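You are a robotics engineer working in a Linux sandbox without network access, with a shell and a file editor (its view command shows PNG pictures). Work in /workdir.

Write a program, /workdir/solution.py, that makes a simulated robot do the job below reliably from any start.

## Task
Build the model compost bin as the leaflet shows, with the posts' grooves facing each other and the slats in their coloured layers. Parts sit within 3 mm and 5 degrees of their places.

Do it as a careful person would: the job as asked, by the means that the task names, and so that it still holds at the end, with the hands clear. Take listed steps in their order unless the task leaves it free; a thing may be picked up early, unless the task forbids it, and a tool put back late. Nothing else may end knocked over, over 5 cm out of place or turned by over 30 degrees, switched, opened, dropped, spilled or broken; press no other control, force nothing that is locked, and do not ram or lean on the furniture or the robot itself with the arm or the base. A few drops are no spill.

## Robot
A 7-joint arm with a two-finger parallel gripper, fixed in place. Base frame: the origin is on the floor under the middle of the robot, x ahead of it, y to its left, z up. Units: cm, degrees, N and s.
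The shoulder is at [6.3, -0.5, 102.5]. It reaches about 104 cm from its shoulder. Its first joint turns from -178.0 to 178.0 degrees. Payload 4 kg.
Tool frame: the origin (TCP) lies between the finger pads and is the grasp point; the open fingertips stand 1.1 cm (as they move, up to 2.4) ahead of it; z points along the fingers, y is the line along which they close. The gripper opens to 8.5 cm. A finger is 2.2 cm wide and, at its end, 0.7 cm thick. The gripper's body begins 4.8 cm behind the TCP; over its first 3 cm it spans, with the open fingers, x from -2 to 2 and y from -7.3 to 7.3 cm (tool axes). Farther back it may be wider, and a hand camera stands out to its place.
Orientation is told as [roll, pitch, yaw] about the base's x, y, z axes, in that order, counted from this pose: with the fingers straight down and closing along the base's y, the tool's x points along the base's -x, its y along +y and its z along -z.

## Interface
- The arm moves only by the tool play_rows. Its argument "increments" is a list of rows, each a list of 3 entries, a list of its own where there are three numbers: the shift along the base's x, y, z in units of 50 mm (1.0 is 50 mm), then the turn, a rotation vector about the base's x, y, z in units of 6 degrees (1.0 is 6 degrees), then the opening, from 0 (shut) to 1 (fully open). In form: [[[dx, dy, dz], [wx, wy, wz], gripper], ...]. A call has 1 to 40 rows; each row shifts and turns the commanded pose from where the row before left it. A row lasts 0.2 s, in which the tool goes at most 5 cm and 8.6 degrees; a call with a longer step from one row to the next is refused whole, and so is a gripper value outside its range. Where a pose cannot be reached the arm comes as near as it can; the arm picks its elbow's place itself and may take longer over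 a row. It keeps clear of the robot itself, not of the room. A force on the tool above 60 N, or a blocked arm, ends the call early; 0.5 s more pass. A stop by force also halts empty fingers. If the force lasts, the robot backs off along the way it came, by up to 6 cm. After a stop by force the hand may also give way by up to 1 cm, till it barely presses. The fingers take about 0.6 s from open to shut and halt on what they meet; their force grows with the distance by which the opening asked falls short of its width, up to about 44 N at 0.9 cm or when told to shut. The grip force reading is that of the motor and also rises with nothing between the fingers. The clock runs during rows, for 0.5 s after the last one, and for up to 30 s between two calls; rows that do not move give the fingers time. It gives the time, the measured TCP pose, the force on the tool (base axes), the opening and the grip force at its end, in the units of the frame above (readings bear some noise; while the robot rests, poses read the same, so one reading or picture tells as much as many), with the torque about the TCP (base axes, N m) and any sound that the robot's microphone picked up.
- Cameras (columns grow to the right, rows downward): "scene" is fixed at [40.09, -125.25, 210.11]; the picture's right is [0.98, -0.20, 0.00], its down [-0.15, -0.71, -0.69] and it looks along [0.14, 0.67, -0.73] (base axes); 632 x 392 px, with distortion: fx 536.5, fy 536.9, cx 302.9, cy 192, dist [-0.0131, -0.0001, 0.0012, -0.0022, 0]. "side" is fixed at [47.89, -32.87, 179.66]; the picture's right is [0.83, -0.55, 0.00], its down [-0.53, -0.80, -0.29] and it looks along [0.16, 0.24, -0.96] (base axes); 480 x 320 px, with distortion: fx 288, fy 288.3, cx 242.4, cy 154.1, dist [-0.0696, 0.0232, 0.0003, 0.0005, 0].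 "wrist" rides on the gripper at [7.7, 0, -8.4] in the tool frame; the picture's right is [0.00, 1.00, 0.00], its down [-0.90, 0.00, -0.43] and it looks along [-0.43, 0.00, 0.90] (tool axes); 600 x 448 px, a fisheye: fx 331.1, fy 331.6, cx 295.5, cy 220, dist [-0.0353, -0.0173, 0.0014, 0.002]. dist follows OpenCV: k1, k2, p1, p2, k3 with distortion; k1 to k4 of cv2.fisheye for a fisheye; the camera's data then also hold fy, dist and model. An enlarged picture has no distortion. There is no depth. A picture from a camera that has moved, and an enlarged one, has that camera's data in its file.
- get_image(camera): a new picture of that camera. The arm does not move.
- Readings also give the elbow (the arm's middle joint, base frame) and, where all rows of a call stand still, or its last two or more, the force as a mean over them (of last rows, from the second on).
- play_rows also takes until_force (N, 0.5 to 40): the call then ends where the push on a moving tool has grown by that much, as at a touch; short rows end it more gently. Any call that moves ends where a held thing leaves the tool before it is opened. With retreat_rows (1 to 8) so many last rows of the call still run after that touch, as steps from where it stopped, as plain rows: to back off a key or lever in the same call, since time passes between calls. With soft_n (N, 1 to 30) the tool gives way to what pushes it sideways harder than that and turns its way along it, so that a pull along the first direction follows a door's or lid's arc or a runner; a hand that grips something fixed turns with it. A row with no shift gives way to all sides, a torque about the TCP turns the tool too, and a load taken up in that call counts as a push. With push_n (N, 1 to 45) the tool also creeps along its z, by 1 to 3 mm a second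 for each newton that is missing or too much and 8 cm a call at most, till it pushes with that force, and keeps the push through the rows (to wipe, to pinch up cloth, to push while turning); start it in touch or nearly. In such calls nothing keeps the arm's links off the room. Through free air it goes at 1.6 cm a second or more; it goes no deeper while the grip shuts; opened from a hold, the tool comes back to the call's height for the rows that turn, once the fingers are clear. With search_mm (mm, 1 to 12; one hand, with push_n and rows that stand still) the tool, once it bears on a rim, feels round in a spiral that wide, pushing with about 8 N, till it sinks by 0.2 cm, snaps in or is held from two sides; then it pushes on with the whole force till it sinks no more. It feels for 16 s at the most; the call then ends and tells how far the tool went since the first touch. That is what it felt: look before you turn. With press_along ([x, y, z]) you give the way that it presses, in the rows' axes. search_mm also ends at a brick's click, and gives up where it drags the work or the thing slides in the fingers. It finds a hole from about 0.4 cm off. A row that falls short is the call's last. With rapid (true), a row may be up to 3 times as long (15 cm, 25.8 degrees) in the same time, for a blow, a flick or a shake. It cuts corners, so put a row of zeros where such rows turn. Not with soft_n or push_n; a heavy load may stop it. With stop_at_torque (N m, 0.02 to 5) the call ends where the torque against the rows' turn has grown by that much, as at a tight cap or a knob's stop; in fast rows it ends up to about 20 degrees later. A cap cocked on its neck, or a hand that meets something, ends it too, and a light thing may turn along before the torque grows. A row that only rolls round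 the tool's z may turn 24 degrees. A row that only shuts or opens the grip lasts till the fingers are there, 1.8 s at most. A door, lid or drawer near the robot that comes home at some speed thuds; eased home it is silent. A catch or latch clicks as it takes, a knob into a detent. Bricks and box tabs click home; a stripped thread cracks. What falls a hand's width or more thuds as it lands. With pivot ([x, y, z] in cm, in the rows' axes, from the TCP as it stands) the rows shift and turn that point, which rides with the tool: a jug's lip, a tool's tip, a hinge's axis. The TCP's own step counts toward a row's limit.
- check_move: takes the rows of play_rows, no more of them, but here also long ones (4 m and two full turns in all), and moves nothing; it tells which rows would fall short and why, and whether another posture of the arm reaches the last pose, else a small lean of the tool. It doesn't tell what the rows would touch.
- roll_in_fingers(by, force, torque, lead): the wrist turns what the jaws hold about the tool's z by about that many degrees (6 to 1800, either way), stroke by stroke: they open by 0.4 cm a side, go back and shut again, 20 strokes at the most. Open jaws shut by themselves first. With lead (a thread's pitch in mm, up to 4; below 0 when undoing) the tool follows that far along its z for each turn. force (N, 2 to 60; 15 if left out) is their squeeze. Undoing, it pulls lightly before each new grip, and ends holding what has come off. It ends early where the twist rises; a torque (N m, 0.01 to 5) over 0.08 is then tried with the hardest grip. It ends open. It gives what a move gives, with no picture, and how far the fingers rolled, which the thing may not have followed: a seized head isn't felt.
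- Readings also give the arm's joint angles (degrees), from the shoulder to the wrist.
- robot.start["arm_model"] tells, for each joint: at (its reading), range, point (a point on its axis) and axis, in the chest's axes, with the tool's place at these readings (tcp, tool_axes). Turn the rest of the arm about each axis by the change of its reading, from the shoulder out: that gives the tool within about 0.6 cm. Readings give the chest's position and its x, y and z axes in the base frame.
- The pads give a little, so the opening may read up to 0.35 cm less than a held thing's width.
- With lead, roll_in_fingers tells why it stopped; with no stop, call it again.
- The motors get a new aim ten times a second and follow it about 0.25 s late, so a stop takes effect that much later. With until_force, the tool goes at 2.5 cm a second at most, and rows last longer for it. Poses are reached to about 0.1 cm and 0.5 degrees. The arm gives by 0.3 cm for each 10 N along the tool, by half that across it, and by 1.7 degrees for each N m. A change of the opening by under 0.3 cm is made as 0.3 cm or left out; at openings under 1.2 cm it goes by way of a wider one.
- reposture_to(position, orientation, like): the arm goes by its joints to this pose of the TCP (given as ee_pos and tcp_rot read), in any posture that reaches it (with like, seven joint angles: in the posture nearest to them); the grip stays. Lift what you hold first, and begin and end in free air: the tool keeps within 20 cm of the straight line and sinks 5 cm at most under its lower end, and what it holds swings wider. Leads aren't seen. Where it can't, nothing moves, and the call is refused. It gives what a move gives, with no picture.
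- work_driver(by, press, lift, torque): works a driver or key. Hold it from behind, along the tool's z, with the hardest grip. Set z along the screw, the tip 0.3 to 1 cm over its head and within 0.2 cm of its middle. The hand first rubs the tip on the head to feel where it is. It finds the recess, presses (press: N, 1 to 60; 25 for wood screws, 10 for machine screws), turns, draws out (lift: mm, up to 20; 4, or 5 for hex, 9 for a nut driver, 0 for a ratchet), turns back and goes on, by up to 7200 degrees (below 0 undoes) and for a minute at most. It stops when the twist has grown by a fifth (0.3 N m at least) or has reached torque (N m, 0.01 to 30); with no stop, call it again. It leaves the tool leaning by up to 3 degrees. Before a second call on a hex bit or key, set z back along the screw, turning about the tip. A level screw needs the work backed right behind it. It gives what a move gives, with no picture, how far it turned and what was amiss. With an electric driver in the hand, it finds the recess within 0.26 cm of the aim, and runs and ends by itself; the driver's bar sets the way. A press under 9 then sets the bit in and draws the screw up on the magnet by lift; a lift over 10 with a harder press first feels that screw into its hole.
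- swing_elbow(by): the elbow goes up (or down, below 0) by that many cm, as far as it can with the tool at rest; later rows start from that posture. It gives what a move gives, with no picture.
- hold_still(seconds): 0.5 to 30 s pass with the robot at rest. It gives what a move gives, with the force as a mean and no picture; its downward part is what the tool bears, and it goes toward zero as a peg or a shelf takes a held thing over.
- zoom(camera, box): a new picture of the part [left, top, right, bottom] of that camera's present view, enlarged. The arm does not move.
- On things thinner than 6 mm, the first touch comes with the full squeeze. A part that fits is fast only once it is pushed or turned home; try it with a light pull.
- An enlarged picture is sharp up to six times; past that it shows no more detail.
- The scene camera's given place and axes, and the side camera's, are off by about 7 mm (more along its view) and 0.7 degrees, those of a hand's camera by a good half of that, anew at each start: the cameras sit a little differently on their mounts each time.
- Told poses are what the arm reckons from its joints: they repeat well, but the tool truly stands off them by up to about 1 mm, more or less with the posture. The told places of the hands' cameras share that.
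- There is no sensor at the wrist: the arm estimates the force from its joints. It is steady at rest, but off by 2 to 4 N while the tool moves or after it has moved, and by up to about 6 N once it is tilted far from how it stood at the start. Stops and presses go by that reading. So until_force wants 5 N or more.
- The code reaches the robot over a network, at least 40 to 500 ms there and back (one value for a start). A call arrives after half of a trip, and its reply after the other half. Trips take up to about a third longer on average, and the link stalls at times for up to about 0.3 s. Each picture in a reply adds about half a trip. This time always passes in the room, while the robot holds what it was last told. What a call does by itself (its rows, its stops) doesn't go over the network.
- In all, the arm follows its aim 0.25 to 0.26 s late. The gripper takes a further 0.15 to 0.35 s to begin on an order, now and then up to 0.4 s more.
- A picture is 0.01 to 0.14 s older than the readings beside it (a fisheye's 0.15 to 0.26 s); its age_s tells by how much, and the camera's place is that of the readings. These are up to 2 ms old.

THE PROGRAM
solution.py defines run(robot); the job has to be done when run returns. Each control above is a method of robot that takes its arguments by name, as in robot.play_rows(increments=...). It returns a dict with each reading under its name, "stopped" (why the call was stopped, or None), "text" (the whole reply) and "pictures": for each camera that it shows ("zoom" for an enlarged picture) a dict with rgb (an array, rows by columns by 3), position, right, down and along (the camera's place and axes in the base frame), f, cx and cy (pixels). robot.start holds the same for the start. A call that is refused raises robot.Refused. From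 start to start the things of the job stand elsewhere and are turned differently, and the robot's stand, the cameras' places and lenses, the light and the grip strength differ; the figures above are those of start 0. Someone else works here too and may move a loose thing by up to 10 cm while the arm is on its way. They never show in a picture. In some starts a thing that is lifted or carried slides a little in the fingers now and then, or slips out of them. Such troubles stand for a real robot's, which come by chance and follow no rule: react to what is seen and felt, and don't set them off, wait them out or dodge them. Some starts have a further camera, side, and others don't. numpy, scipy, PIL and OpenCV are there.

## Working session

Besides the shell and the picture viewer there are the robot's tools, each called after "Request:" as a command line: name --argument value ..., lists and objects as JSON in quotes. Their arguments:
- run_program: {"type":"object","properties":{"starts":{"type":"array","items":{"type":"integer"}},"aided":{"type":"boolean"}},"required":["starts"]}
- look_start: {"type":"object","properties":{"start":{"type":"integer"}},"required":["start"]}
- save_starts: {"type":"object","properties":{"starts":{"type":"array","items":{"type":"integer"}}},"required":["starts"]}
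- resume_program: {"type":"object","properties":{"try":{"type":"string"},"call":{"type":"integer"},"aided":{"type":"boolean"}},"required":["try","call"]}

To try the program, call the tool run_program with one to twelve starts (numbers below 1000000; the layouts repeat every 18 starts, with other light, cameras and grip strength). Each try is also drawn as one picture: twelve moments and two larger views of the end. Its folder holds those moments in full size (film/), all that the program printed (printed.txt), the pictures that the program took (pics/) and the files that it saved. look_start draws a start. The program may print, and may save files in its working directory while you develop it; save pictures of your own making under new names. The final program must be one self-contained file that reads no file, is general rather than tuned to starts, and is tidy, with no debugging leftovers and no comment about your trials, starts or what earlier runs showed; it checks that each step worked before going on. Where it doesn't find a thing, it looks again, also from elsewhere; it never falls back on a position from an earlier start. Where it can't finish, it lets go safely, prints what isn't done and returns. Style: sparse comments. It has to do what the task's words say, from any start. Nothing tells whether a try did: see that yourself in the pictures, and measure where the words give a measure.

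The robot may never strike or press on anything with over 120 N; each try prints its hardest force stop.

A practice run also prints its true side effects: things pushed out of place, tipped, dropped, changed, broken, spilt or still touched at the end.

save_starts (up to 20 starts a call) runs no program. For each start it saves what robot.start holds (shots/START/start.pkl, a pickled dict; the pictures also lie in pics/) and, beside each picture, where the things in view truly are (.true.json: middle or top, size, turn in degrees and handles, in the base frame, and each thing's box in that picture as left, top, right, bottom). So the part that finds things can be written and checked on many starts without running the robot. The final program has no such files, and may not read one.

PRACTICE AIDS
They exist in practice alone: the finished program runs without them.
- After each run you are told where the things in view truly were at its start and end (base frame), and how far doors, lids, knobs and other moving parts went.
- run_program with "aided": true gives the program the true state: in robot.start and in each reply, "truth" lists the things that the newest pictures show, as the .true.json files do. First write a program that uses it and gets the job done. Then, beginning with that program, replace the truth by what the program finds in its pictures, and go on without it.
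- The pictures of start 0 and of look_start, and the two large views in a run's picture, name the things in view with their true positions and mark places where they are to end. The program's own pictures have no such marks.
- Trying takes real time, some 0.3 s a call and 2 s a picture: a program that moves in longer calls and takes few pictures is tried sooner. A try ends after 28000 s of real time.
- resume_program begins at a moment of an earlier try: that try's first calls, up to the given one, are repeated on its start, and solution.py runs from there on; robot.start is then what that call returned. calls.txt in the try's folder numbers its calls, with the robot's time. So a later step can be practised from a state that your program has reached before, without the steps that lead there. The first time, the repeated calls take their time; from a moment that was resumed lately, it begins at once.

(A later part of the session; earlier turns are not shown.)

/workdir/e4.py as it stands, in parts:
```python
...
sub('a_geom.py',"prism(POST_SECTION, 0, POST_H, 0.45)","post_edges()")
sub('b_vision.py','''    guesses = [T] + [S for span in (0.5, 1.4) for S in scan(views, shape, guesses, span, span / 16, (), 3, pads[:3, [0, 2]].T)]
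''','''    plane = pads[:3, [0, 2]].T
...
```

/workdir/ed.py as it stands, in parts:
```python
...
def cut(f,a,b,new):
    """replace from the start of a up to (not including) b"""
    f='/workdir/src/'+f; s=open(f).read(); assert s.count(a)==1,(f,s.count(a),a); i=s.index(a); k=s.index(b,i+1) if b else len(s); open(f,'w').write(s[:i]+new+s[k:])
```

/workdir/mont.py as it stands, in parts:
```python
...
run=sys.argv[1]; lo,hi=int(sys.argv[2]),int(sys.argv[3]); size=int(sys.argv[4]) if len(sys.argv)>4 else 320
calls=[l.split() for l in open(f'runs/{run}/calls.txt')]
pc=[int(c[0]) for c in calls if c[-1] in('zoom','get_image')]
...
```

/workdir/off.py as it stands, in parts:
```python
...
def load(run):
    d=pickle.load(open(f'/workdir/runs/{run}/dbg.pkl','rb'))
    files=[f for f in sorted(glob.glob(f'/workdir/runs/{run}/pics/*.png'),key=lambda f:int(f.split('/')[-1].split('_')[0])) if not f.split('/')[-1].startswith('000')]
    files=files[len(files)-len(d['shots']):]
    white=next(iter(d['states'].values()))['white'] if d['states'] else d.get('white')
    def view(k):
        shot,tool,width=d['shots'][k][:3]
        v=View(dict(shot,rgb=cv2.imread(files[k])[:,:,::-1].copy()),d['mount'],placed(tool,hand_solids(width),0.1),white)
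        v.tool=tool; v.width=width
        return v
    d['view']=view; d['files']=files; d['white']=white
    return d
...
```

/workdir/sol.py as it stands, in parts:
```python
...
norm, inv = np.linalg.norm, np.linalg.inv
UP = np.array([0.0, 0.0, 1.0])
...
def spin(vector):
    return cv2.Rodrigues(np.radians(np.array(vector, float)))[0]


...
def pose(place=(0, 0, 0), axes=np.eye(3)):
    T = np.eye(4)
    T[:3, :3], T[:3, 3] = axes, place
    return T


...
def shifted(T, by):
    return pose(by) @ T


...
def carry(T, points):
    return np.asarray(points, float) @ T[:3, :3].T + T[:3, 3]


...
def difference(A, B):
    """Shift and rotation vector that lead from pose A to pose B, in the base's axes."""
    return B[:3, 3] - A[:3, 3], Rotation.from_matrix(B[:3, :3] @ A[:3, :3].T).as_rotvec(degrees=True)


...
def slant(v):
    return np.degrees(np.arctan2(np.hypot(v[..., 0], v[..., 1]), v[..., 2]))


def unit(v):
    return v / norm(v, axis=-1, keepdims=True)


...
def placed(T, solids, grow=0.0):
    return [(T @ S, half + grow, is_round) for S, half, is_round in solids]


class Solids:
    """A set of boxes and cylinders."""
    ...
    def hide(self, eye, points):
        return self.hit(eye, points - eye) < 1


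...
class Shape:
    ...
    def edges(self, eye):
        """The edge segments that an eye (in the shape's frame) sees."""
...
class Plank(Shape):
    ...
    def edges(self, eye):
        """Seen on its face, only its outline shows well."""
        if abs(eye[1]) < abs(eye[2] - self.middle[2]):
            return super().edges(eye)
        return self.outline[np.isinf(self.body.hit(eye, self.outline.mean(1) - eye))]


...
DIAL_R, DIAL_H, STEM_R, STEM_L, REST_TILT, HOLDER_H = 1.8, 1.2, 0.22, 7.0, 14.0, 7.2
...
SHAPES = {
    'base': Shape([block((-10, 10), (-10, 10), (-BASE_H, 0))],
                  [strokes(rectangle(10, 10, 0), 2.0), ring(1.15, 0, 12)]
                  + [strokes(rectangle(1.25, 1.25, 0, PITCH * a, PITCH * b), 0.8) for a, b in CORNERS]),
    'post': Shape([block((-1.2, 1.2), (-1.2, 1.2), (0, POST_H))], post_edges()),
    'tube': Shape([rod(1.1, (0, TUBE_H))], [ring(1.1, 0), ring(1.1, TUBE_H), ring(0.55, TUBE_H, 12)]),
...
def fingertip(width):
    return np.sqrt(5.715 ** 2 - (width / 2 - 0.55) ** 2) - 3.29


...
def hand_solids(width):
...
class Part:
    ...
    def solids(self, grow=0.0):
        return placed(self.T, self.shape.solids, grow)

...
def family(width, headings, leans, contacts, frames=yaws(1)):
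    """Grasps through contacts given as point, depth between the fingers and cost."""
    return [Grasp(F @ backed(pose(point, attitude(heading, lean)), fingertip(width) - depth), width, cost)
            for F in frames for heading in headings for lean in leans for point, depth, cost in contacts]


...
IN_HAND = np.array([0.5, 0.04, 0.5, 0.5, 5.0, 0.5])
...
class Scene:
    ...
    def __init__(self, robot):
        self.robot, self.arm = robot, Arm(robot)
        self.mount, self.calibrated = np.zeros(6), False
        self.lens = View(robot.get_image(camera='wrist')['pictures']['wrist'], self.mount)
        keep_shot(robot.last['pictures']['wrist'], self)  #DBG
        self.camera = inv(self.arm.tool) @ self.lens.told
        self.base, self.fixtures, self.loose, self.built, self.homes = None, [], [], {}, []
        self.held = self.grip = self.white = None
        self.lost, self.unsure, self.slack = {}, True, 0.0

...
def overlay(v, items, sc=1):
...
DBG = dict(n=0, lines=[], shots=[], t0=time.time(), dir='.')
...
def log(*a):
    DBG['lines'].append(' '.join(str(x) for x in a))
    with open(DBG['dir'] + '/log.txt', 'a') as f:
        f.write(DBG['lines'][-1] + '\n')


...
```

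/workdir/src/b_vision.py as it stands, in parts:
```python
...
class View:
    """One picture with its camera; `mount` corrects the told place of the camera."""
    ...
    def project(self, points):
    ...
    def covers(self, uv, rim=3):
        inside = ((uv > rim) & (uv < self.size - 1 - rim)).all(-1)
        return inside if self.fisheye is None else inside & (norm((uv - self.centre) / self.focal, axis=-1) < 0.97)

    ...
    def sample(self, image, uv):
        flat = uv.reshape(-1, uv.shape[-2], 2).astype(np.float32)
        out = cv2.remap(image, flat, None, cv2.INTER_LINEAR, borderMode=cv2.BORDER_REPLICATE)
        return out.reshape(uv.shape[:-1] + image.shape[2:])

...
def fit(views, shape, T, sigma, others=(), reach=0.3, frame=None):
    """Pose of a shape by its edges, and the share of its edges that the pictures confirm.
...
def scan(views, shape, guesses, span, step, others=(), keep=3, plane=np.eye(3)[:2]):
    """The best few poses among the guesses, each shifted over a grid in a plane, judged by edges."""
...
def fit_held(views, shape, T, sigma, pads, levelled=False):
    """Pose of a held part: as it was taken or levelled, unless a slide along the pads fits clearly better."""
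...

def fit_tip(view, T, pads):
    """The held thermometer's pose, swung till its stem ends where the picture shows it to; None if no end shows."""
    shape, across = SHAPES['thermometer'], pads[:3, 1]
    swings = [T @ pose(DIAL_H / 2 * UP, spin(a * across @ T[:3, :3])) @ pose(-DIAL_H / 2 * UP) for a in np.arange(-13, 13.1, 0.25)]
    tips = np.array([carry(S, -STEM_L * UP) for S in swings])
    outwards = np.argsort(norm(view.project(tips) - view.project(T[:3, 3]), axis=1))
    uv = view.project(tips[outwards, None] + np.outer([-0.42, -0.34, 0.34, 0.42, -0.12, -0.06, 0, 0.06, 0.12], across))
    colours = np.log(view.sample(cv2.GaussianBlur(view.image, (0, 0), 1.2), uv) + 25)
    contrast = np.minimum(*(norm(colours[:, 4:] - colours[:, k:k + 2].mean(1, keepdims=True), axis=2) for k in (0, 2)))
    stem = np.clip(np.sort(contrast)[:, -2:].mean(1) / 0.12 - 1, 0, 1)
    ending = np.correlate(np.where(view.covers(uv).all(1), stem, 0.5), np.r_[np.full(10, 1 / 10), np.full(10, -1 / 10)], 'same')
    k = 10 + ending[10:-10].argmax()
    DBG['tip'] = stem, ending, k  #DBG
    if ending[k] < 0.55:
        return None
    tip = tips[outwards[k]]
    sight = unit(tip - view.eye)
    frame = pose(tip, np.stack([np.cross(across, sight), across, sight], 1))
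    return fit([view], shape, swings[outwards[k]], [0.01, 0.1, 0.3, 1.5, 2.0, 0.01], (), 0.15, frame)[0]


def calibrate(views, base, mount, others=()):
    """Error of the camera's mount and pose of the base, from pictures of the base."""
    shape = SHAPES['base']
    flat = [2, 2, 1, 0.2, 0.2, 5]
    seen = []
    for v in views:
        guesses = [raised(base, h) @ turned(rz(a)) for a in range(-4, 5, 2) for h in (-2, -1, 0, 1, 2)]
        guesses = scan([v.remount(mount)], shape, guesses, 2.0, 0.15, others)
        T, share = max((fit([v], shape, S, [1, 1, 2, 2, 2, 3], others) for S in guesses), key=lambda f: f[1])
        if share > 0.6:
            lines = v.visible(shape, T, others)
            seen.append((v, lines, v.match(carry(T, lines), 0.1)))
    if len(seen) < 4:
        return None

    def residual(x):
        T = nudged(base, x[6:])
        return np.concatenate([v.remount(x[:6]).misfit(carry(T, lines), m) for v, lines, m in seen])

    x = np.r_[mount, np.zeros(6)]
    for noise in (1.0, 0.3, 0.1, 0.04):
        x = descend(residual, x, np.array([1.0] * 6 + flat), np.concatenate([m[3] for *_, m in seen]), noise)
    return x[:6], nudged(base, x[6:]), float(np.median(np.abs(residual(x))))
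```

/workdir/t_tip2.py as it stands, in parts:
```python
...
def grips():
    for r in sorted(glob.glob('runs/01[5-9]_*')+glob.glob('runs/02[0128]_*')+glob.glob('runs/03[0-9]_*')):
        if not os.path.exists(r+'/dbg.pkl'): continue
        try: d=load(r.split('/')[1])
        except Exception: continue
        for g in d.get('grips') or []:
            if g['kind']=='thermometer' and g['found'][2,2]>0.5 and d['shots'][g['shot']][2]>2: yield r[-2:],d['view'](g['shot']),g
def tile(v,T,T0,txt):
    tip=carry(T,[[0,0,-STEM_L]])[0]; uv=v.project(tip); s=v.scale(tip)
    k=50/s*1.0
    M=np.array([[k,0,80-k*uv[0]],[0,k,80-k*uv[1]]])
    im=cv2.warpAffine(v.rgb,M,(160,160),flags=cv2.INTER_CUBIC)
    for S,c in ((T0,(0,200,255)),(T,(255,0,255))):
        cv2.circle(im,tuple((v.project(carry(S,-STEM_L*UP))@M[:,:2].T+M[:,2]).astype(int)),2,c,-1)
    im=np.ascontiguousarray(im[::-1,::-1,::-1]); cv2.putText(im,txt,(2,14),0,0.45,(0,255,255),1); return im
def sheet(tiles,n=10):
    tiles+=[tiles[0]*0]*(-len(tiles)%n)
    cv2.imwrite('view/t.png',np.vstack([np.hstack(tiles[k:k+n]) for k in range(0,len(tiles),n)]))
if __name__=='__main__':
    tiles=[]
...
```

View /workdir/view/t.png

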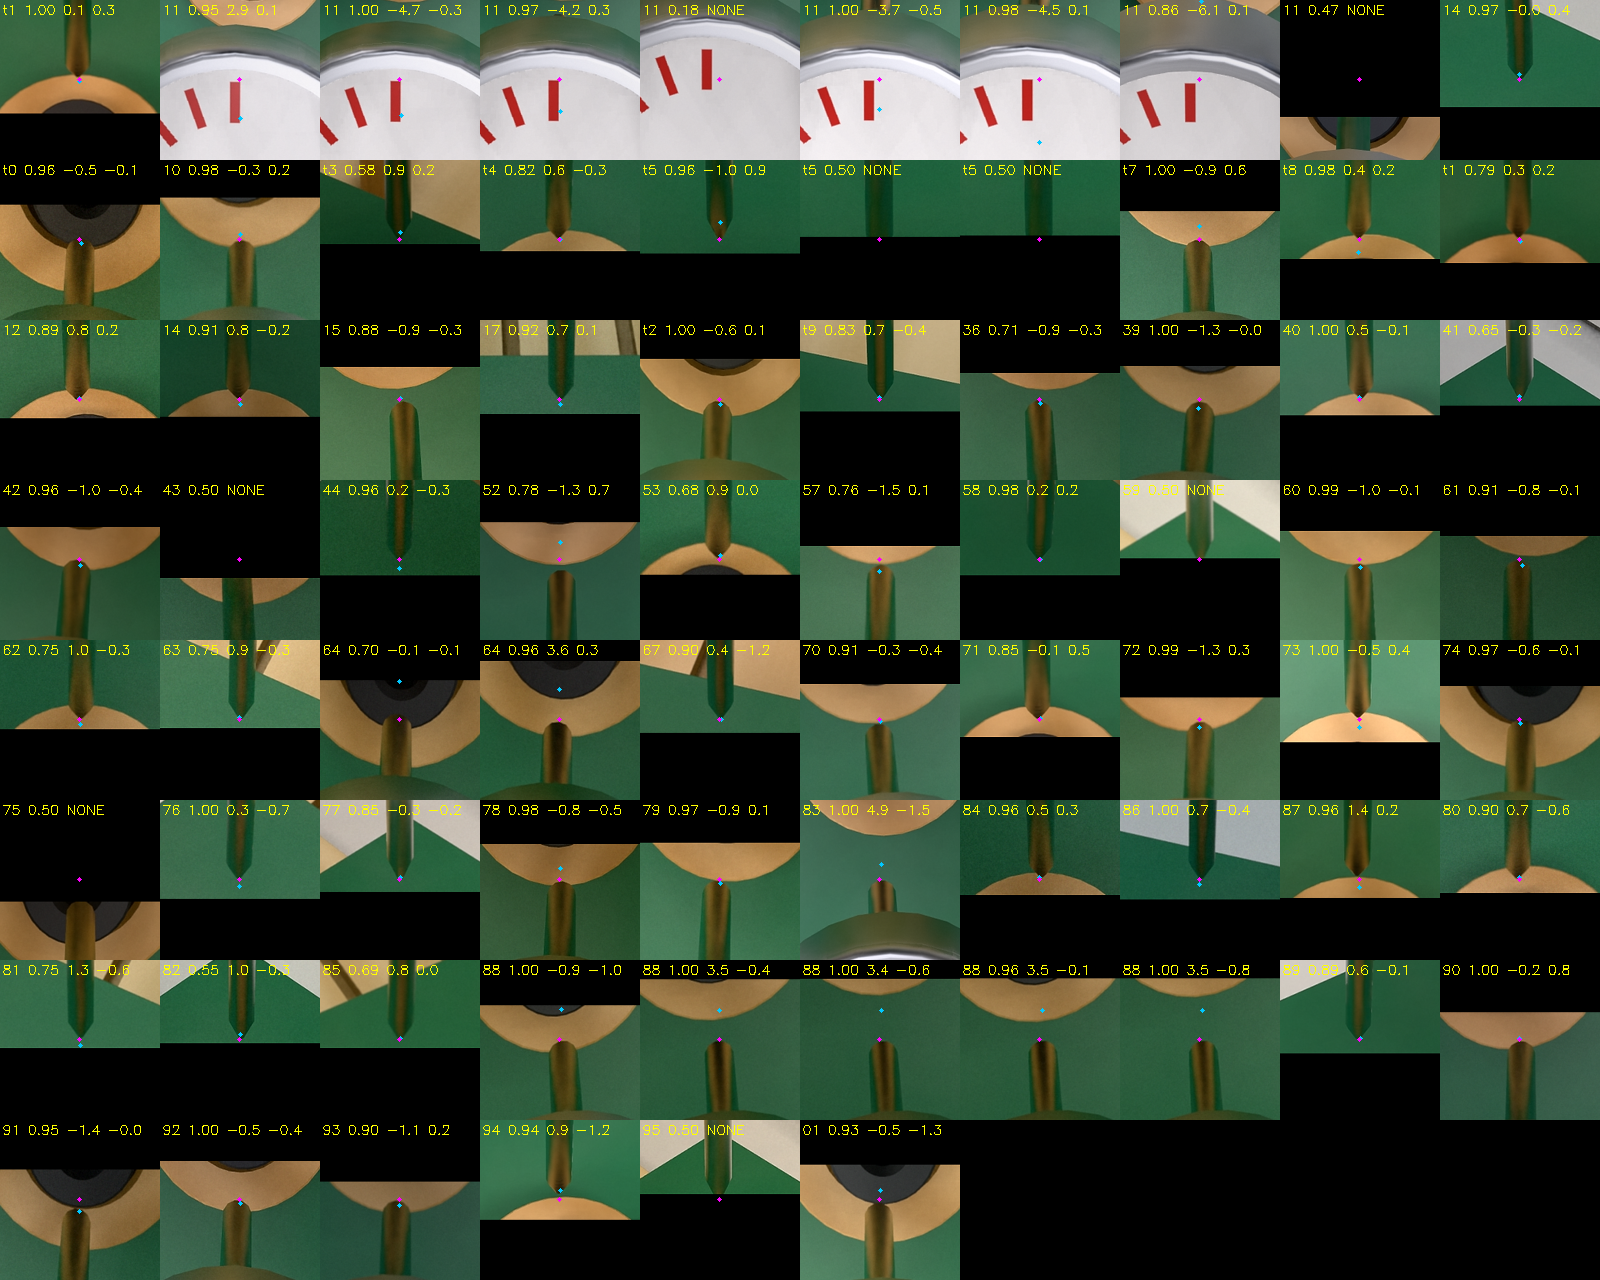

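```bash
cd /workdir && cat > t_tip3.py <<'E'
from off import *
d=load('028_start88'); cam=d['camera']
sh=SHAPES['thermometer']; dial=Solids(placed(np.eye(4),sh.solids[:1],0.0))
for lean in range(-90,130,6):
    out=[]
    for z in (0.6,1.3):
        G=family(3.6,[0],[lean],[([0,0,z],1.0,0)])[0].G
        eye=(G@cam)[:3,3]
        zs=np.arange(-7,0,0.1); pts=np.outer(zs,UP)
        hand=Solids(placed(G,hand_solids(3.55)))
        vis=~dial.hide(eye,pts)&~hand.hide(eye,pts)
        al=slant(eye-pts[0])
        q=(pts[0]-eye)@(G@cam)[:3,:3]
        out.append('z%.1f alpha %3.0f visible %.1f tipvis %d offaxis %.0f'%(z,al,vis.sum()*0.1*np.sin(np.radians(al)),vis[0],slant(q)*np.sign(q[1])))
    print(lean,*out,sep=' | ')
E
python t_tip3.py; for r in runs/02[0128]_*; do grep -h "^== ('thermometer\|^== rest.*thermometer" $r/log.txt | sed "s/.*thermometer \[[^]]*\]//; s/ t [0-9].*//" | tr '\n' '|'; echo; done
```

```text
-90 | z0.6 alpha  90 visible 7.0 tipvis 1 offaxis -25 | z1.3 alpha  86 visible 7.0 tipvis 1 offaxis -29
-84 | z0.6 alpha  85 visible 7.0 tipvis 1 offaxis -25 | z1.3 alpha  81 visible 6.9 tipvis 1 offaxis -29
-78 | z0.6 alpha  79 visible 6.9 tipvis 1 offaxis -24 | z1.3 alpha  76 visible 6.8 tipvis 1 offaxis -28
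-72 | z0.6 alpha  74 visible 6.7 tipvis 1 offaxis -24 | z1.3 alpha  71 visible 6.6 tipvis 1 offaxis -27
-66 | z0.6 alpha  69 visible 6.5 tipvis 1 offaxis -22 | z1.3 alpha  66 visible 6.4 tipvis 1 offaxis -25
-60 | z0.6 alpha  65 visible 6.3 tipvis 1 offaxis -21 | z1.3 alpha  62 visible 6.2 tipvis 1 offaxis -24
-54 | z0.6 alpha  60 visible 6.1 tipvis 1 offaxis -20 | z1.3 alpha  58 visible 5.8 tipvis 1 offaxis -22
-48 | z0.6 alpha  56 visible 5.6 tipvis 1 offaxis -18 | z1.3 alpha  54 visible 5.4 tipvis 1 offaxis -20
-42 | z0.6 alpha  51 visible 5.2 tipvis 1 offaxis -16 | z1.3 alpha  49 visible 4.9 tipvis 1 offaxis -18
-36 | z0.6 alpha  47 visible 4.6 tipvis 1 offaxis -14 | z1.3 alpha  46 visible 4.4 tipvis 1 offaxis -16
-30 | z0.6 alpha  43 visible 4.2 tipvis 1 offaxis -12 | z1.3 alpha  42 visible 3.9 tipvis 1 offaxis -14
-24 | z0.6 alpha  39 visible 3.7 tipvis 1 offaxis -10 | z1.3 alpha  38 visible 3.4 tipvis 1 offaxis -12
-18 | z0.6 alpha  35 visible 3.1 tipvis 1 offaxis -8 | z1.3 alpha  34 visible 3.0 tipvis 1 offaxis -10
-12 | z0.6 alpha  31 visible 2.6 tipvis 1 offaxis -6 | z1.3 alpha  30 visible 2.5 tipvis 1 offaxis -7
-6 | z0.6 alpha  28 visible 2.1 tipvis 1 offaxis -4 | z1.3 alpha  27 visible 1.9 tipvis 1 offaxis -5
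0 | z0.6 alpha  24 visible 1.5 tipvis 1 offaxis -2 | z1.3 alpha  23 visible 1.4 tipvis 1 offaxis -3
6 | z0.6 alpha  20 visible 1.0 tipvis 1 offaxis 0 | z1.3 alpha  19 visible 0.9 tipvis 1 offaxis -0
12 | z0.6 alpha  16 visible 0.3 tipvis 1 offaxis 3 | z1.3 alpha  16 visible 0.2 tipvis 1 offaxis 2
18 | z0.6 alpha  12 visible 0.0 tipvis 0 offaxis 5 | z1.3 alpha  12 visible 0.0 tipvis 0 offaxis 4
24 | z0.6 alpha   9 visible 0.0 tipvis 0 offaxis 7 | z1.3 alpha   8 visible 0.0 tipvis 0 offaxis 7
30 | z0.6 alpha   5 visible 0.0 tipvis 0 offaxis 9 | z1.3 alpha   5 visible 0.0 tipvis 0 offaxis 9
36 | z0.6 alpha   1 visible 0.0 tipvis 0 offaxis 12 | z1.3 alpha   1 visible 0.0 tipvis 0 offaxis 12
42 | z0.6 alpha   3 visible 0.0 tipvis 0 offaxis 14 | z1.3 alpha   2 visible 0.0 tipvis 0 offaxis 14
48 | z0.6 alpha   6 visible 0.0 tipvis 0 offaxis 16 | z1.3 alpha   6 visible 0.0 tipvis 0 offaxis 16
54 | z0.6 alpha  10 visible 0.0 tipvis 0 offaxis 18 | z1.3 alpha  10 visible 0.0 tipvis 0 offaxis 19
60 | z0.6 alpha  14 visible 0.0 tipvis 0 offaxis 21 | z1.3 alpha  13 visible 0.0 tipvis 0 offaxis 21
66 | z0.6 alpha  18 visible 0.6 tipvis 1 offaxis 23 | z1.3 alpha  17 visible 0.5 tipvis 1 offaxis 24
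72 | z0.6 alpha  21 visible 1.2 tipvis 1 offaxis 25 | z1.3 alpha  21 visible 1.1 tipvis 1 offaxis 26
78 | z0.6 alpha  25 visible 1.7 tipvis 1 offaxis 27 | z1.3 alpha  24 visible 1.6 tipvis 1 offaxis 28
84 | z0.6 alpha  29 visible 2.3 tipvis 1 offaxis 30 | z1.3 alpha  28 visible 2.2 tipvis 1 offaxis 31
90 | z0.6 alpha  33 visible 2.8 tipvis 1 offaxis 32 | z1.3 alpha  32 visible 2.6 tipvis 1 offaxis 33
96 | z0.6 alpha  37 visible 3.3 tipvis 1 offaxis 34 | z1.3 alpha  35 visible 3.1 tipvis 1 offaxis 35
102 | z0.6 alpha  41 visible 3.8 tipvis 1 offaxis 36 | z1.3 alpha  39 visible 3.7 tipvis 1 offaxis 37
108 | z0.6 alpha  45 visible 4.4 tipvis 1 offaxis 38 | z1.3 alpha  43 visible 4.1 tipvis 1 offaxis 39
114 | z0.6 alpha  49 visible 4.8 tipvis 1 offaxis 40 | z1.3 alpha  47 visible 4.6 tipvis 1 offaxis 41
120 | z0.6 alpha  53 visible 5.3 tipvis 1 offaxis 41 | z1.3 alpha  51 visible 5.0 tipvis 1 offaxis 43
126 | z0.6 alpha  57 visible 5.8 tipvis 1 offaxis 43 | z1.3 alpha  55 visible 5.6 tipvis 1 offaxis 45
 z77 cost 8.3 leans -15 72 w 3.6 [-1.18 -0.32  1.7 ]|
 z92 cost 6.5 leans -20 72 w 3.6 [-1.22  0.    1.7 ]|
 z77 cost 12.6 leans 7 8 w 3.6 [-1.28  0.    0.73]| z77 cost 4.6 leans 65 -12 w 3.6 [-0.27  0.    2.26]|
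 z74 cost 6.8 leans 32 -42 w 3.6 [-0.86  0.    2.26]|
 z76 cost 8.9 leans -15 72 w 3.6 [-1.18  0.32  1.7 ]|
 z180 cost 19.7 leans -21 59 w 0.4 [ 0.29  0.5  -7.41]| z71 cost 5.7 leans 1 72 w 3.6 [-1.22  0.    1.7 ]|
 z76 cost 16.9 leans 6 6 w 0.4 [-2.09  0.   -3.21]| z77 cost 4.6 leans 59 -18 w 3.6 [-0.4   0.    2.22]|

 z77 cost 5.8 leans -5 72 w 3.6 [-1.22  0.    1.7 ]|
 z76 cost 4.6 leans 64 -12 w 3.6 [-0.27  0.    2.26]|
 z92 cost 6.5 leans -20 72 w 3.6 [-1.22  0.    1.7 ]|
 z77 cost 12.5 leans 7 8 w 3.6 [-1.28  0.    0.73]| z77 cost 4.5 leans 59 -18 w 3.6 [-0.4   0.    2.22]|
 z74 cost 6.8 leans 32 -42 w 3.6 [-0.86  0.    2.26]|
 z77 cost 8.7 leans -15 72 w 3.6 [-1.18  0.32  1.7 ]|
 z179 cost 19.7 leans -21 59 w 0.4 [ 0.41 -0.41 -7.41]| z76 cost 5.8 leans -4 72 w 3.6 [-1.22  0.    1.7 ]|
 z86 cost 17.4 leans 3 13 w 0.4 [-2.12  0.   -3.46]| z77 cost 19.4 leans 26 27 w 0.4 [-2.06  0.   -2.88]| z77 cost 4.6 leans 65 -12 w 3.6 [-0.27  0.    2.26]|
 z92 cost 21.9 leans -10 6 w 0.4 [-2.39  0.   -5.56]| z77 cost 4.9 leans 53 -24 w 3.6 [-0.52  0.    2.18]|
 z92 cost 13.8 leans -10 16 w 0.4 [-2.09  0.   -1.41]| z77 cost 5.7 leans -5 72 w 3.6 [-1.22  0.    1.7 ]|

 z91 cost 13.8 leans 17 32 w 3.6 [-1.22  0.    0.2 ]| z77 cost 4.6 leans 59 -18 w 3.6 [-0.4   0.    2.22]|
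 z78 cost 5.8 leans -6 72 w 3.6 [-1.22  0.    1.7 ]|
 z77 cost 4.6 leans 65 -12 w 3.6 [-0.27  0.    2.26]|
 z76 cost 8.4 leans -15 72 w 3.6 [-1.18 -0.32  1.7 ]|
 z77 cost 5.2 leans 65 -12 w 3.6 [-0.27  0.    2.26]|
 z67 cost 6.9 leans 5 72 w 3.6 [-1.22  0.    1.4 ]| z67 cost 8.0 leans 15 72 w 3.6 [-1.18 -0.32  1.7 ]|
 z92 cost 6.5 leans -20 72 w 3.6 [-1.22  0.    1.7 ]|
 z76 cost 12.5 leans 8 8 w 3.6 [-1.28  0.    0.73]| z77 cost 4.5 leans 59 -18 w 3.6 [-0.4   0.    2.22]|
 z74 cost 6.8 leans 32 -42 w 3.6 [-0.86  0.    2.26]|
 z77 cost 8.8 leans -15 72 w 3.6 [-1.18  0.32  1.7 ]|
 z179 cost 19.7 leans -21 59 w 0.4 [ 0.41  0.41 -7.41]| z77 cost 5.8 leans -5 72 w 3.6 [-1.22  0.    1.7 ]|
 z180 cost 20.1 leans -35 45 w 0.4 [ 0.46  0.8  -3.72]| z82 cost 5.9 leans -10 72 w 3.6 [-1.22  0.    1.7 ]|
 z76 cost 18.9 leans 15 2 w 3.6 [-1.22  0.33  1.57]| z77 cost 4.6 leans 65 -12 w 3.6 [-0.27  0.    2.26]|
 z76 cost 17.0 leans 6 6 w 0.4 [-2.09  0.   -2.11]| z77 cost 5.0 leans 53 -24 w 3.6 [-0.52  0.    2.18]|
 z180 cost 21.2 leans -28 52 w 0.4 [ 0.38  0.66 -3.83]| z92 cost 13.2 leans 4 20 w 3.6 [-1.28  0.    0.47]| z77 cost 4.6 leans 65 -12 w 3.6 [-0.27  0.    2.26]|
 z76 cost 17.0 leans 6 6 w 0.4 [-2.09  0.   -3.21]| z77 cost 4.6 leans 65 -12 w 3.6 [-0.27  0.    2.26]|
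 z92 cost 21.7 leans -10 6 w 0.4 [-2.39  0.   -5.56]| z77 cost 4.8 leans 53 -24 w 3.6 [-0.52  0.    2.48]|
 z92 cost 13.3 leans -10 16 w 0.4 [-2.09  0.   -1.41]| z76 cost 5.0 leans 46 -30 w 3.6 [-0.64  0.    2.41]|
 z91 cost 13.9 leans 17 32 w 3.6 [-1.22  0.    0.2 ]| z76 cost 4.8 leans 52 -24 w 3.6 [-0.52  0.    2.48]|
 z77 cost 5.7 leans -5 72 w 3.6 [-1.22  0.    1.7 ]|
 z77 cost 4.5 leans 59 -18 w 3.6 [-0.4   0.    2.22]|
 z77 cost 9.0 leans -15 72 w 3.6 [-1.18 -0.32  1.7 ]|
 z76 cost 4.4 leans 64 -12 w 3.6 [-0.27  0.    2.26]| z180 cost 20.2 leans -28 52 w 0.4 [-0.66 -0.38 -3.83]| z92 cost 15.8 leans 16 32 w 3.6 [-1.22  0.    0.2 ]| z77 cost 5.9 leans -5 72 w 3.6 [-1.22  0.    1.7 ]|
 z67 cost 6.9 leans 5 72 w 3.6 [-1.22  0.    1.4 ]|
 z92 cost 6.5 leans -20 72 w 3.6 [-1.22  0.    1.7 ]|
 z77 cost 12.6 leans 7 8 w 3.6 [-1.28  0.    0.73]| z77 cost 4.6 leans 65 -12 w 3.6 [-0.27  0.    2.26]|
 z74 cost 6.8 leans 32 -42 w 3.6 [-0.86  0.    2.26]|
```

```bash
cd /workdir && cat > t_sw.py <<'E'
from off import *
import json
sol.log=lambda *a:None
def views_of_run(run,like,calls_wanted,width):
    d=load(like)
    calls=[l.split() for l in open(f'runs/{run}/calls.txt')]
    pc=[int(c[0]) for c in calls if c[-1] in('zoom','get_image')]
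    files=[f for f in sorted(glob.glob(f'runs/{run}/pics/*.png'),key=lambda f:int(f.split('/')[-1].split('_')[0])) if not f.split('/')[-1].startswith('000')]
    out=[]
    for c in calls_wanted:
        f=files[pc.index(c)]; shot=json.load(open(f[:-3]+'json')); shot={k:np.array(v) if isinstance(v,list) else v for k,v in shot.items()}
        v=View(dict(shot,rgb=cv2.imread(f)[:,:,::-1].copy()),d['mount'],(),d['white'])
        v.tool=v.told@inv(d['camera']); v.hand=placed(v.tool,hand_solids(width)); v.width=width; out.append(v)
    return out
if __name__=='__main__':
  sh=SHAPES['thermometer']; ims=[]
  for run,cs in (('100',(633,642,645,655,658)),('101',(613,620,623,630,633))):
    grip=inv(family(3.6,[0],[72],[([0,0,1.3],1.0,0)])[0].G); row=[]
    for v in views_of_run('029_start'+run,'030_start'+run,cs,3.52):
        pads=v.tool@pose([0,0,fingertip(3.52)-1]); T=v.tool@grip
        F,s=fit_held([v],sh,T,IN_HAND*[1,1,1,6,1,6],pads)
        tip=fit_tip(v,F,pads)
        f=lambda F:np.r_[difference(np.eye(4),inv(pads)@F@inv(T)@pads)]
        print(run,'%.2f'%s,f(F),tip is not None and f(tip))
        grip=inv(v.tool)@F
        row.append(cv2.resize(overlay(v,[(sh,F,(),(255,0,0))]),(400,400)))
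    ims.append(np.hstack(row))
  cv2.imwrite('view/t.png',np.vstack(ims))
E
python t_sw.py
```

```text
100 0.94 [-0.11 -0.02  0.07  0.03 -0.25  0.17] [-0.07 -0.02  0.06  0.1  -2.    0.27]
100 0.94 [  0.02  -0.01   0.74   0.21 -32.71  -0.24] False
100 0.82 [ 0.03 -0.   -0.05  0.21 -0.05  0.04] False
100 0.83 [-0.8   0.02  0.93 -0.19  4.77 -0.55] False
100 0.85 [ 0.21  0.   -0.21 -0.39 -1.02  0.6 ] False
101 0.86 [-0.12 -0.01  0.04 -0.28 -0.06 -0.81] [-0.13 -0.01  0.04 -0.26  0.46 -0.77]
101 0.96 [ 0.02 -0.03 -0.01 -0.66 -0.18 -1.34] False
101 0.92 [-0.01  0.    0.   -0.19 -0.13  0.02] False
101 0.96 [ 0.01 -0.    0.01 -0.61 -0.41  0.13] False
101 1.00 [-0.01 -0.    0.01 -0.15 -0.13  0.2 ] False
```

View /workdir/view/t.png

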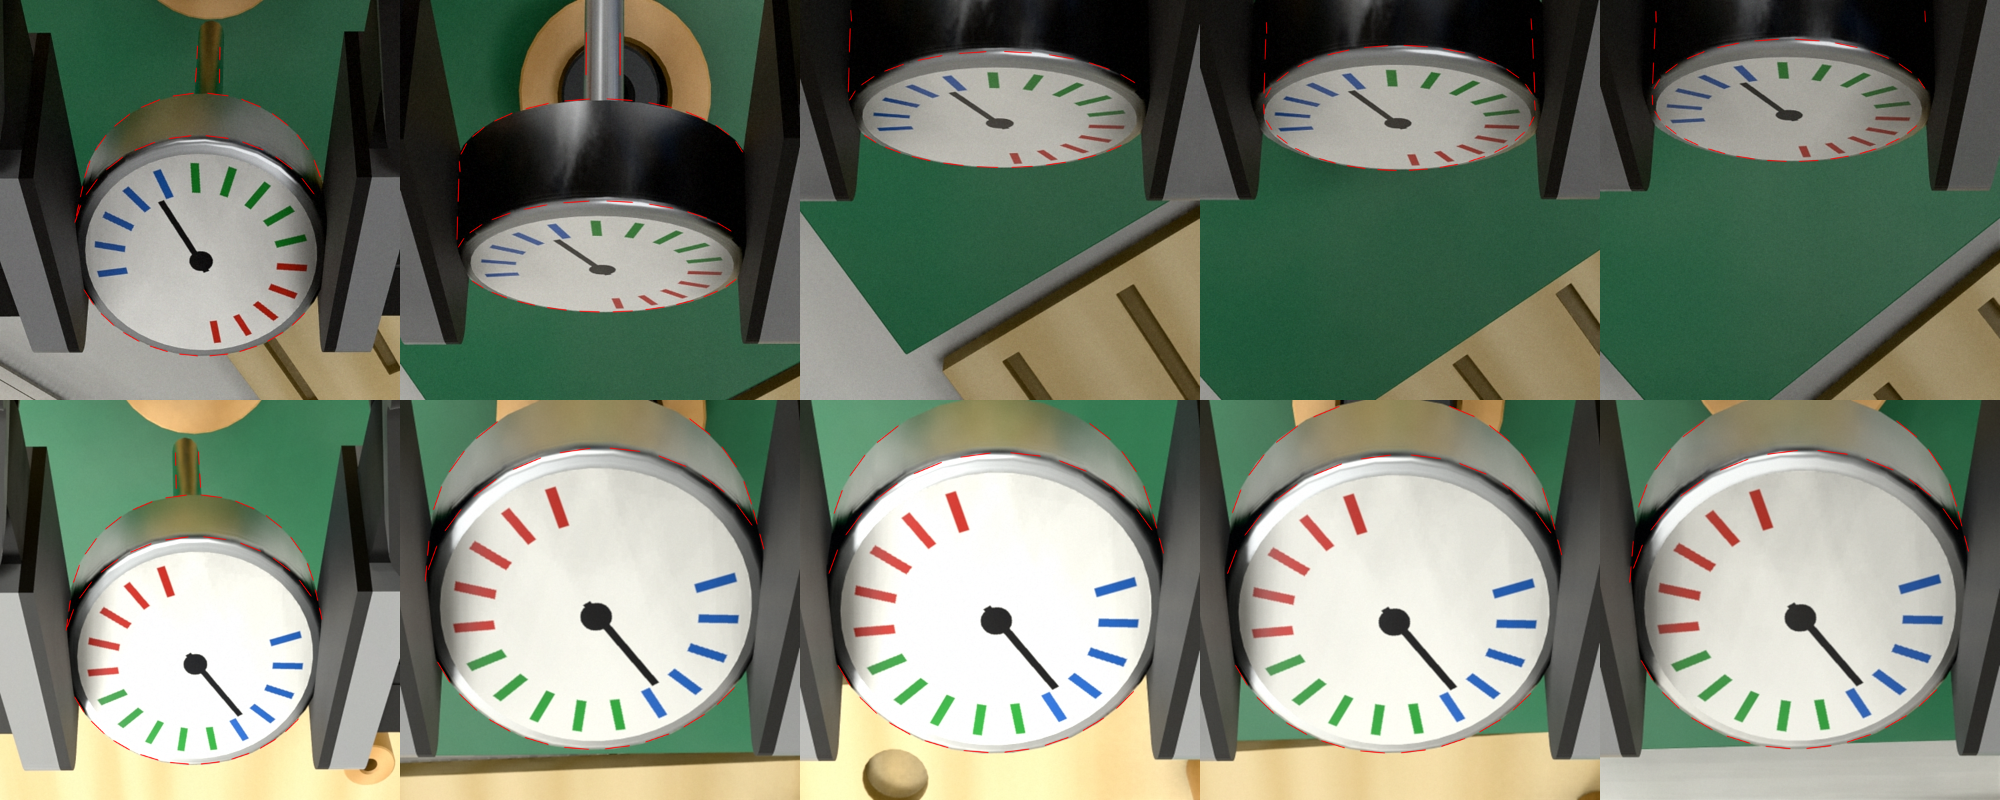

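```bash
cd /workdir && python - <<'E'
from ed import *
cut('b_vision.py','def fit_tip(view, T, pads):','def calibrate(views','''def swings(T, axis, angles):
    """The thermometer's pose turned about the middle of its dial."""
    return [T @ pose(DIAL_H / 2 * UP, spin(a * axis @ T[:3, :3])) @ pose(-DIAL_H / 2 * UP) for a in angles]


def fit_tip(view, T, across):
    """The thermometer's pose, swung till its stem ends where the picture shows it to, and its share of edges."""
    shape = SHAPES['thermometer']
    poses = sorted(swings(T, across, np.arange(-13, 13.1, 0.25)),
                   key=lambda S: norm(view.project(carry(S, -STEM_L * UP)) - view.project(T[:3, 3])))
    tips = np.array([carry(S, -STEM_L * UP) for S in poses])
    uv = view.project(tips[:, None] + np.outer([-0.42, -0.34, 0.34, 0.42, -0.12, -0.06, 0, 0.06, 0.12], across))
    colours = np.log(view.sample(cv2.GaussianBlur(view.image, (0, 0), 1.2), uv) + 25)
    contrast = np.minimum(*(norm(colours[:, 4:] - colours[:, k:k + 2].mean(1, keepdims=True), axis=2) for k in (0, 2)))
    shown = view.covers(uv).all(1) & ~Solids(placed(T, shape.solids[:1], 0.1)).hide(view.eye, tips)
    stem = np.where(shown, np.clip(np.sort(contrast)[:, -2:].mean(1) / 0.12 - 1, 0, 1), 0.5)
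    ending = np.correlate(stem, np.repeat([0.1, -0.1], 10))
    DBG['tip'] = stem, ending, ending.argmax()  #DBG
    if ending.max() < 0.6:
        return T, 0.0
    k = ending.argmax() + 7
    sight = unit(tips[k] - view.eye)
    frame = pose(tips[k], np.stack([np.cross(across, sight), across, sight], 1))
    return fit([view], shape, poses[k], [0.01, 0.1, 0.3, 1.5, 2.0, 0.01], (), 0.15, frame)


def fit_by_tip(view, T, sigma, pads):
    """Pose of the thermometer held by its dial, which alone tells too little of where the stem points."""
    shape, across = SHAPES['thermometer'], pads[:3, 1]
    found = []
    for angles in ([0], range(-16, 17, 2), range(-60, -16, 2), range(18, 61, 2)):
        for S in scan([view], shape, swings(T, across, angles), 1.2, 0.075, (), 2, pads[:3, [0, 2]].T):
            found.append(fit_tip(view, fit([view], shape, S, sigma * [1, 1, 1, 1, 0.2, 1], (), 0.15, pads)[0], across))
    log('     by tip', [('%.2f' % s, '%.1f' % (difference(T, S)[1] @ across)) for S, s in found])  #DBG
    return max(found, key=lambda f: f[1])


''')
E
python build.py --lib; cat > t_tip4.py <<'E'
from t_tip2 import *
from t_sw import views_of_run
import sys
out=[]; sol.log=lambda *a:out.append(a)
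rng=np.random.default_rng(int(sys.argv[1]))
amp=float(sys.argv[2])
items=[(n,v,g['T'],g['pads']) for n,v,g in grips()]
for run,c in (('100',633),('101',613)):
    v=views_of_run('029_start'+run,'030_start'+run,[c],3.52)[0]
    items.append((run,v,v.tool@inv(family(3.6,[0],[72],[([0,0,1.3],1.0,0)])[0].G),v.tool@pose([0,0,fingertip(3.52)-1])))
tiles=[]; t0=time.time()
for name,v,T0,pads in items:
    T=shifted(swings(T0,pads[:3,1],[rng.uniform(-amp,amp)])[0],pads[:3,[0,2]]@rng.uniform(-0.6,0.6,2)*(amp>0))
    F,s=fit_by_tip(v,T,IN_HAND*[1,1,1,6,1,6],pads)
    a=difference(T0,F)[1]@pads[:3,1]
    if s and (abs(a)>3 or s<0.75): print(name,'%.2f %.1f'%(s,a),out[-1])
    tiles.append(tile(v,F,T0,'%s %.2f %.1f'%(name,s,a)))
print((time.time()-t0)/len(items)); sheet(tiles)
E
python t_tip4.py 0 45
```

```text
2301 lines
14 0.71 1.2 ('     by tip', [('0.00', '0.0'), ('0.00', '-15.9'), ('0.00', '-11.7'), ('0.71', '-42.1'), ('0.65', '-41.8'), ('0.00', '32.2'), ('0.00', '36.3')])
59 0.55 -48.8 ('     by tip', [('0.55', '-6.4'), ('0.54', '8.0'), ('0.00', '14.0'), ('0.00', '-20.0'), ('0.00', '-17.6'), ('0.00', '42.2'), ('0.00', '43.8')])
64 0.70 -0.0 ('     by tip', [('0.00', '0.1'), ('0.00', '4.1'), ('0.00', '2.1'), ('0.67', '-36.9'), ('0.70', '-34.9'), ('0.00', '25.8'), ('0.00', '43.9')])
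64 0.93 4.6 ('     by tip', [('0.00', '0.2'), ('0.93', '23.7'), ('0.67', '21.4'), ('0.00', '-19.9'), ('0.00', '-57.5'), ('0.00', '44.0'), ('0.00', '42.4')])
83 0.62 1.7 ('     by tip', [('0.00', '-0.1'), ('0.59', '18.6'), ('0.62', '18.9'), ('0.00', '-46.2'), ('0.00', '-21.3'), ('0.00', '31.9'), ('0.00', '38.0')])
88 0.80 4.2 ('     by tip', [('0.80', '2.1'), ('0.00', '16.1'), ('0.76', '2.0'), ('0.00', '-18.0'), ('0.00', '-19.6'), ('0.00', '24.4'), ('0.00', '26.2')])
88 0.84 4.2 ('     by tip', [('0.65', '-3.1'), ('0.84', '-2.2'), ('0.00', '15.7'), ('0.00', '-19.8'), ('0.00', '-22.0'), ('0.00', '40.0'), ('0.00', '37.8')])
88 0.81 4.5 ('     by tip', [('0.00', '-0.1'), ('0.00', '1.6'), ('0.00', '-0.1'), ('0.81', '-38.6'), ('0.77', '-39.0'), ('0.00', '43.7'), ('0.00', '41.3')])
88 0.86 4.1 ('     by tip', [('0.00', '0.2'), ('0.00', '13.8'), ('0.00', '10.6'), ('0.00', '-60.2'), ('0.00', '-57.4'), ('0.86', '32.3'), ('0.83', '32.3')])
100 0.74 -1.6 ('     by tip', [('0.00', '0.7'), ('0.00', '-6.6'), ('0.00', '-8.3'), ('0.69', '-17.3'), ('0.74', '-17.2'), ('0.00', '32.2'), ('0.00', '25.8')])
101 0.71 -0.4 ('     by tip', [('0.71', '3.1'), ('0.00', '15.0'), ('0.00', '13.6'), ('0.00', '-20.2'), ('0.00', '-17.6'), ('0.00', '26.3'), ('0.00', '28.0')])
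0.6485734444398147
```

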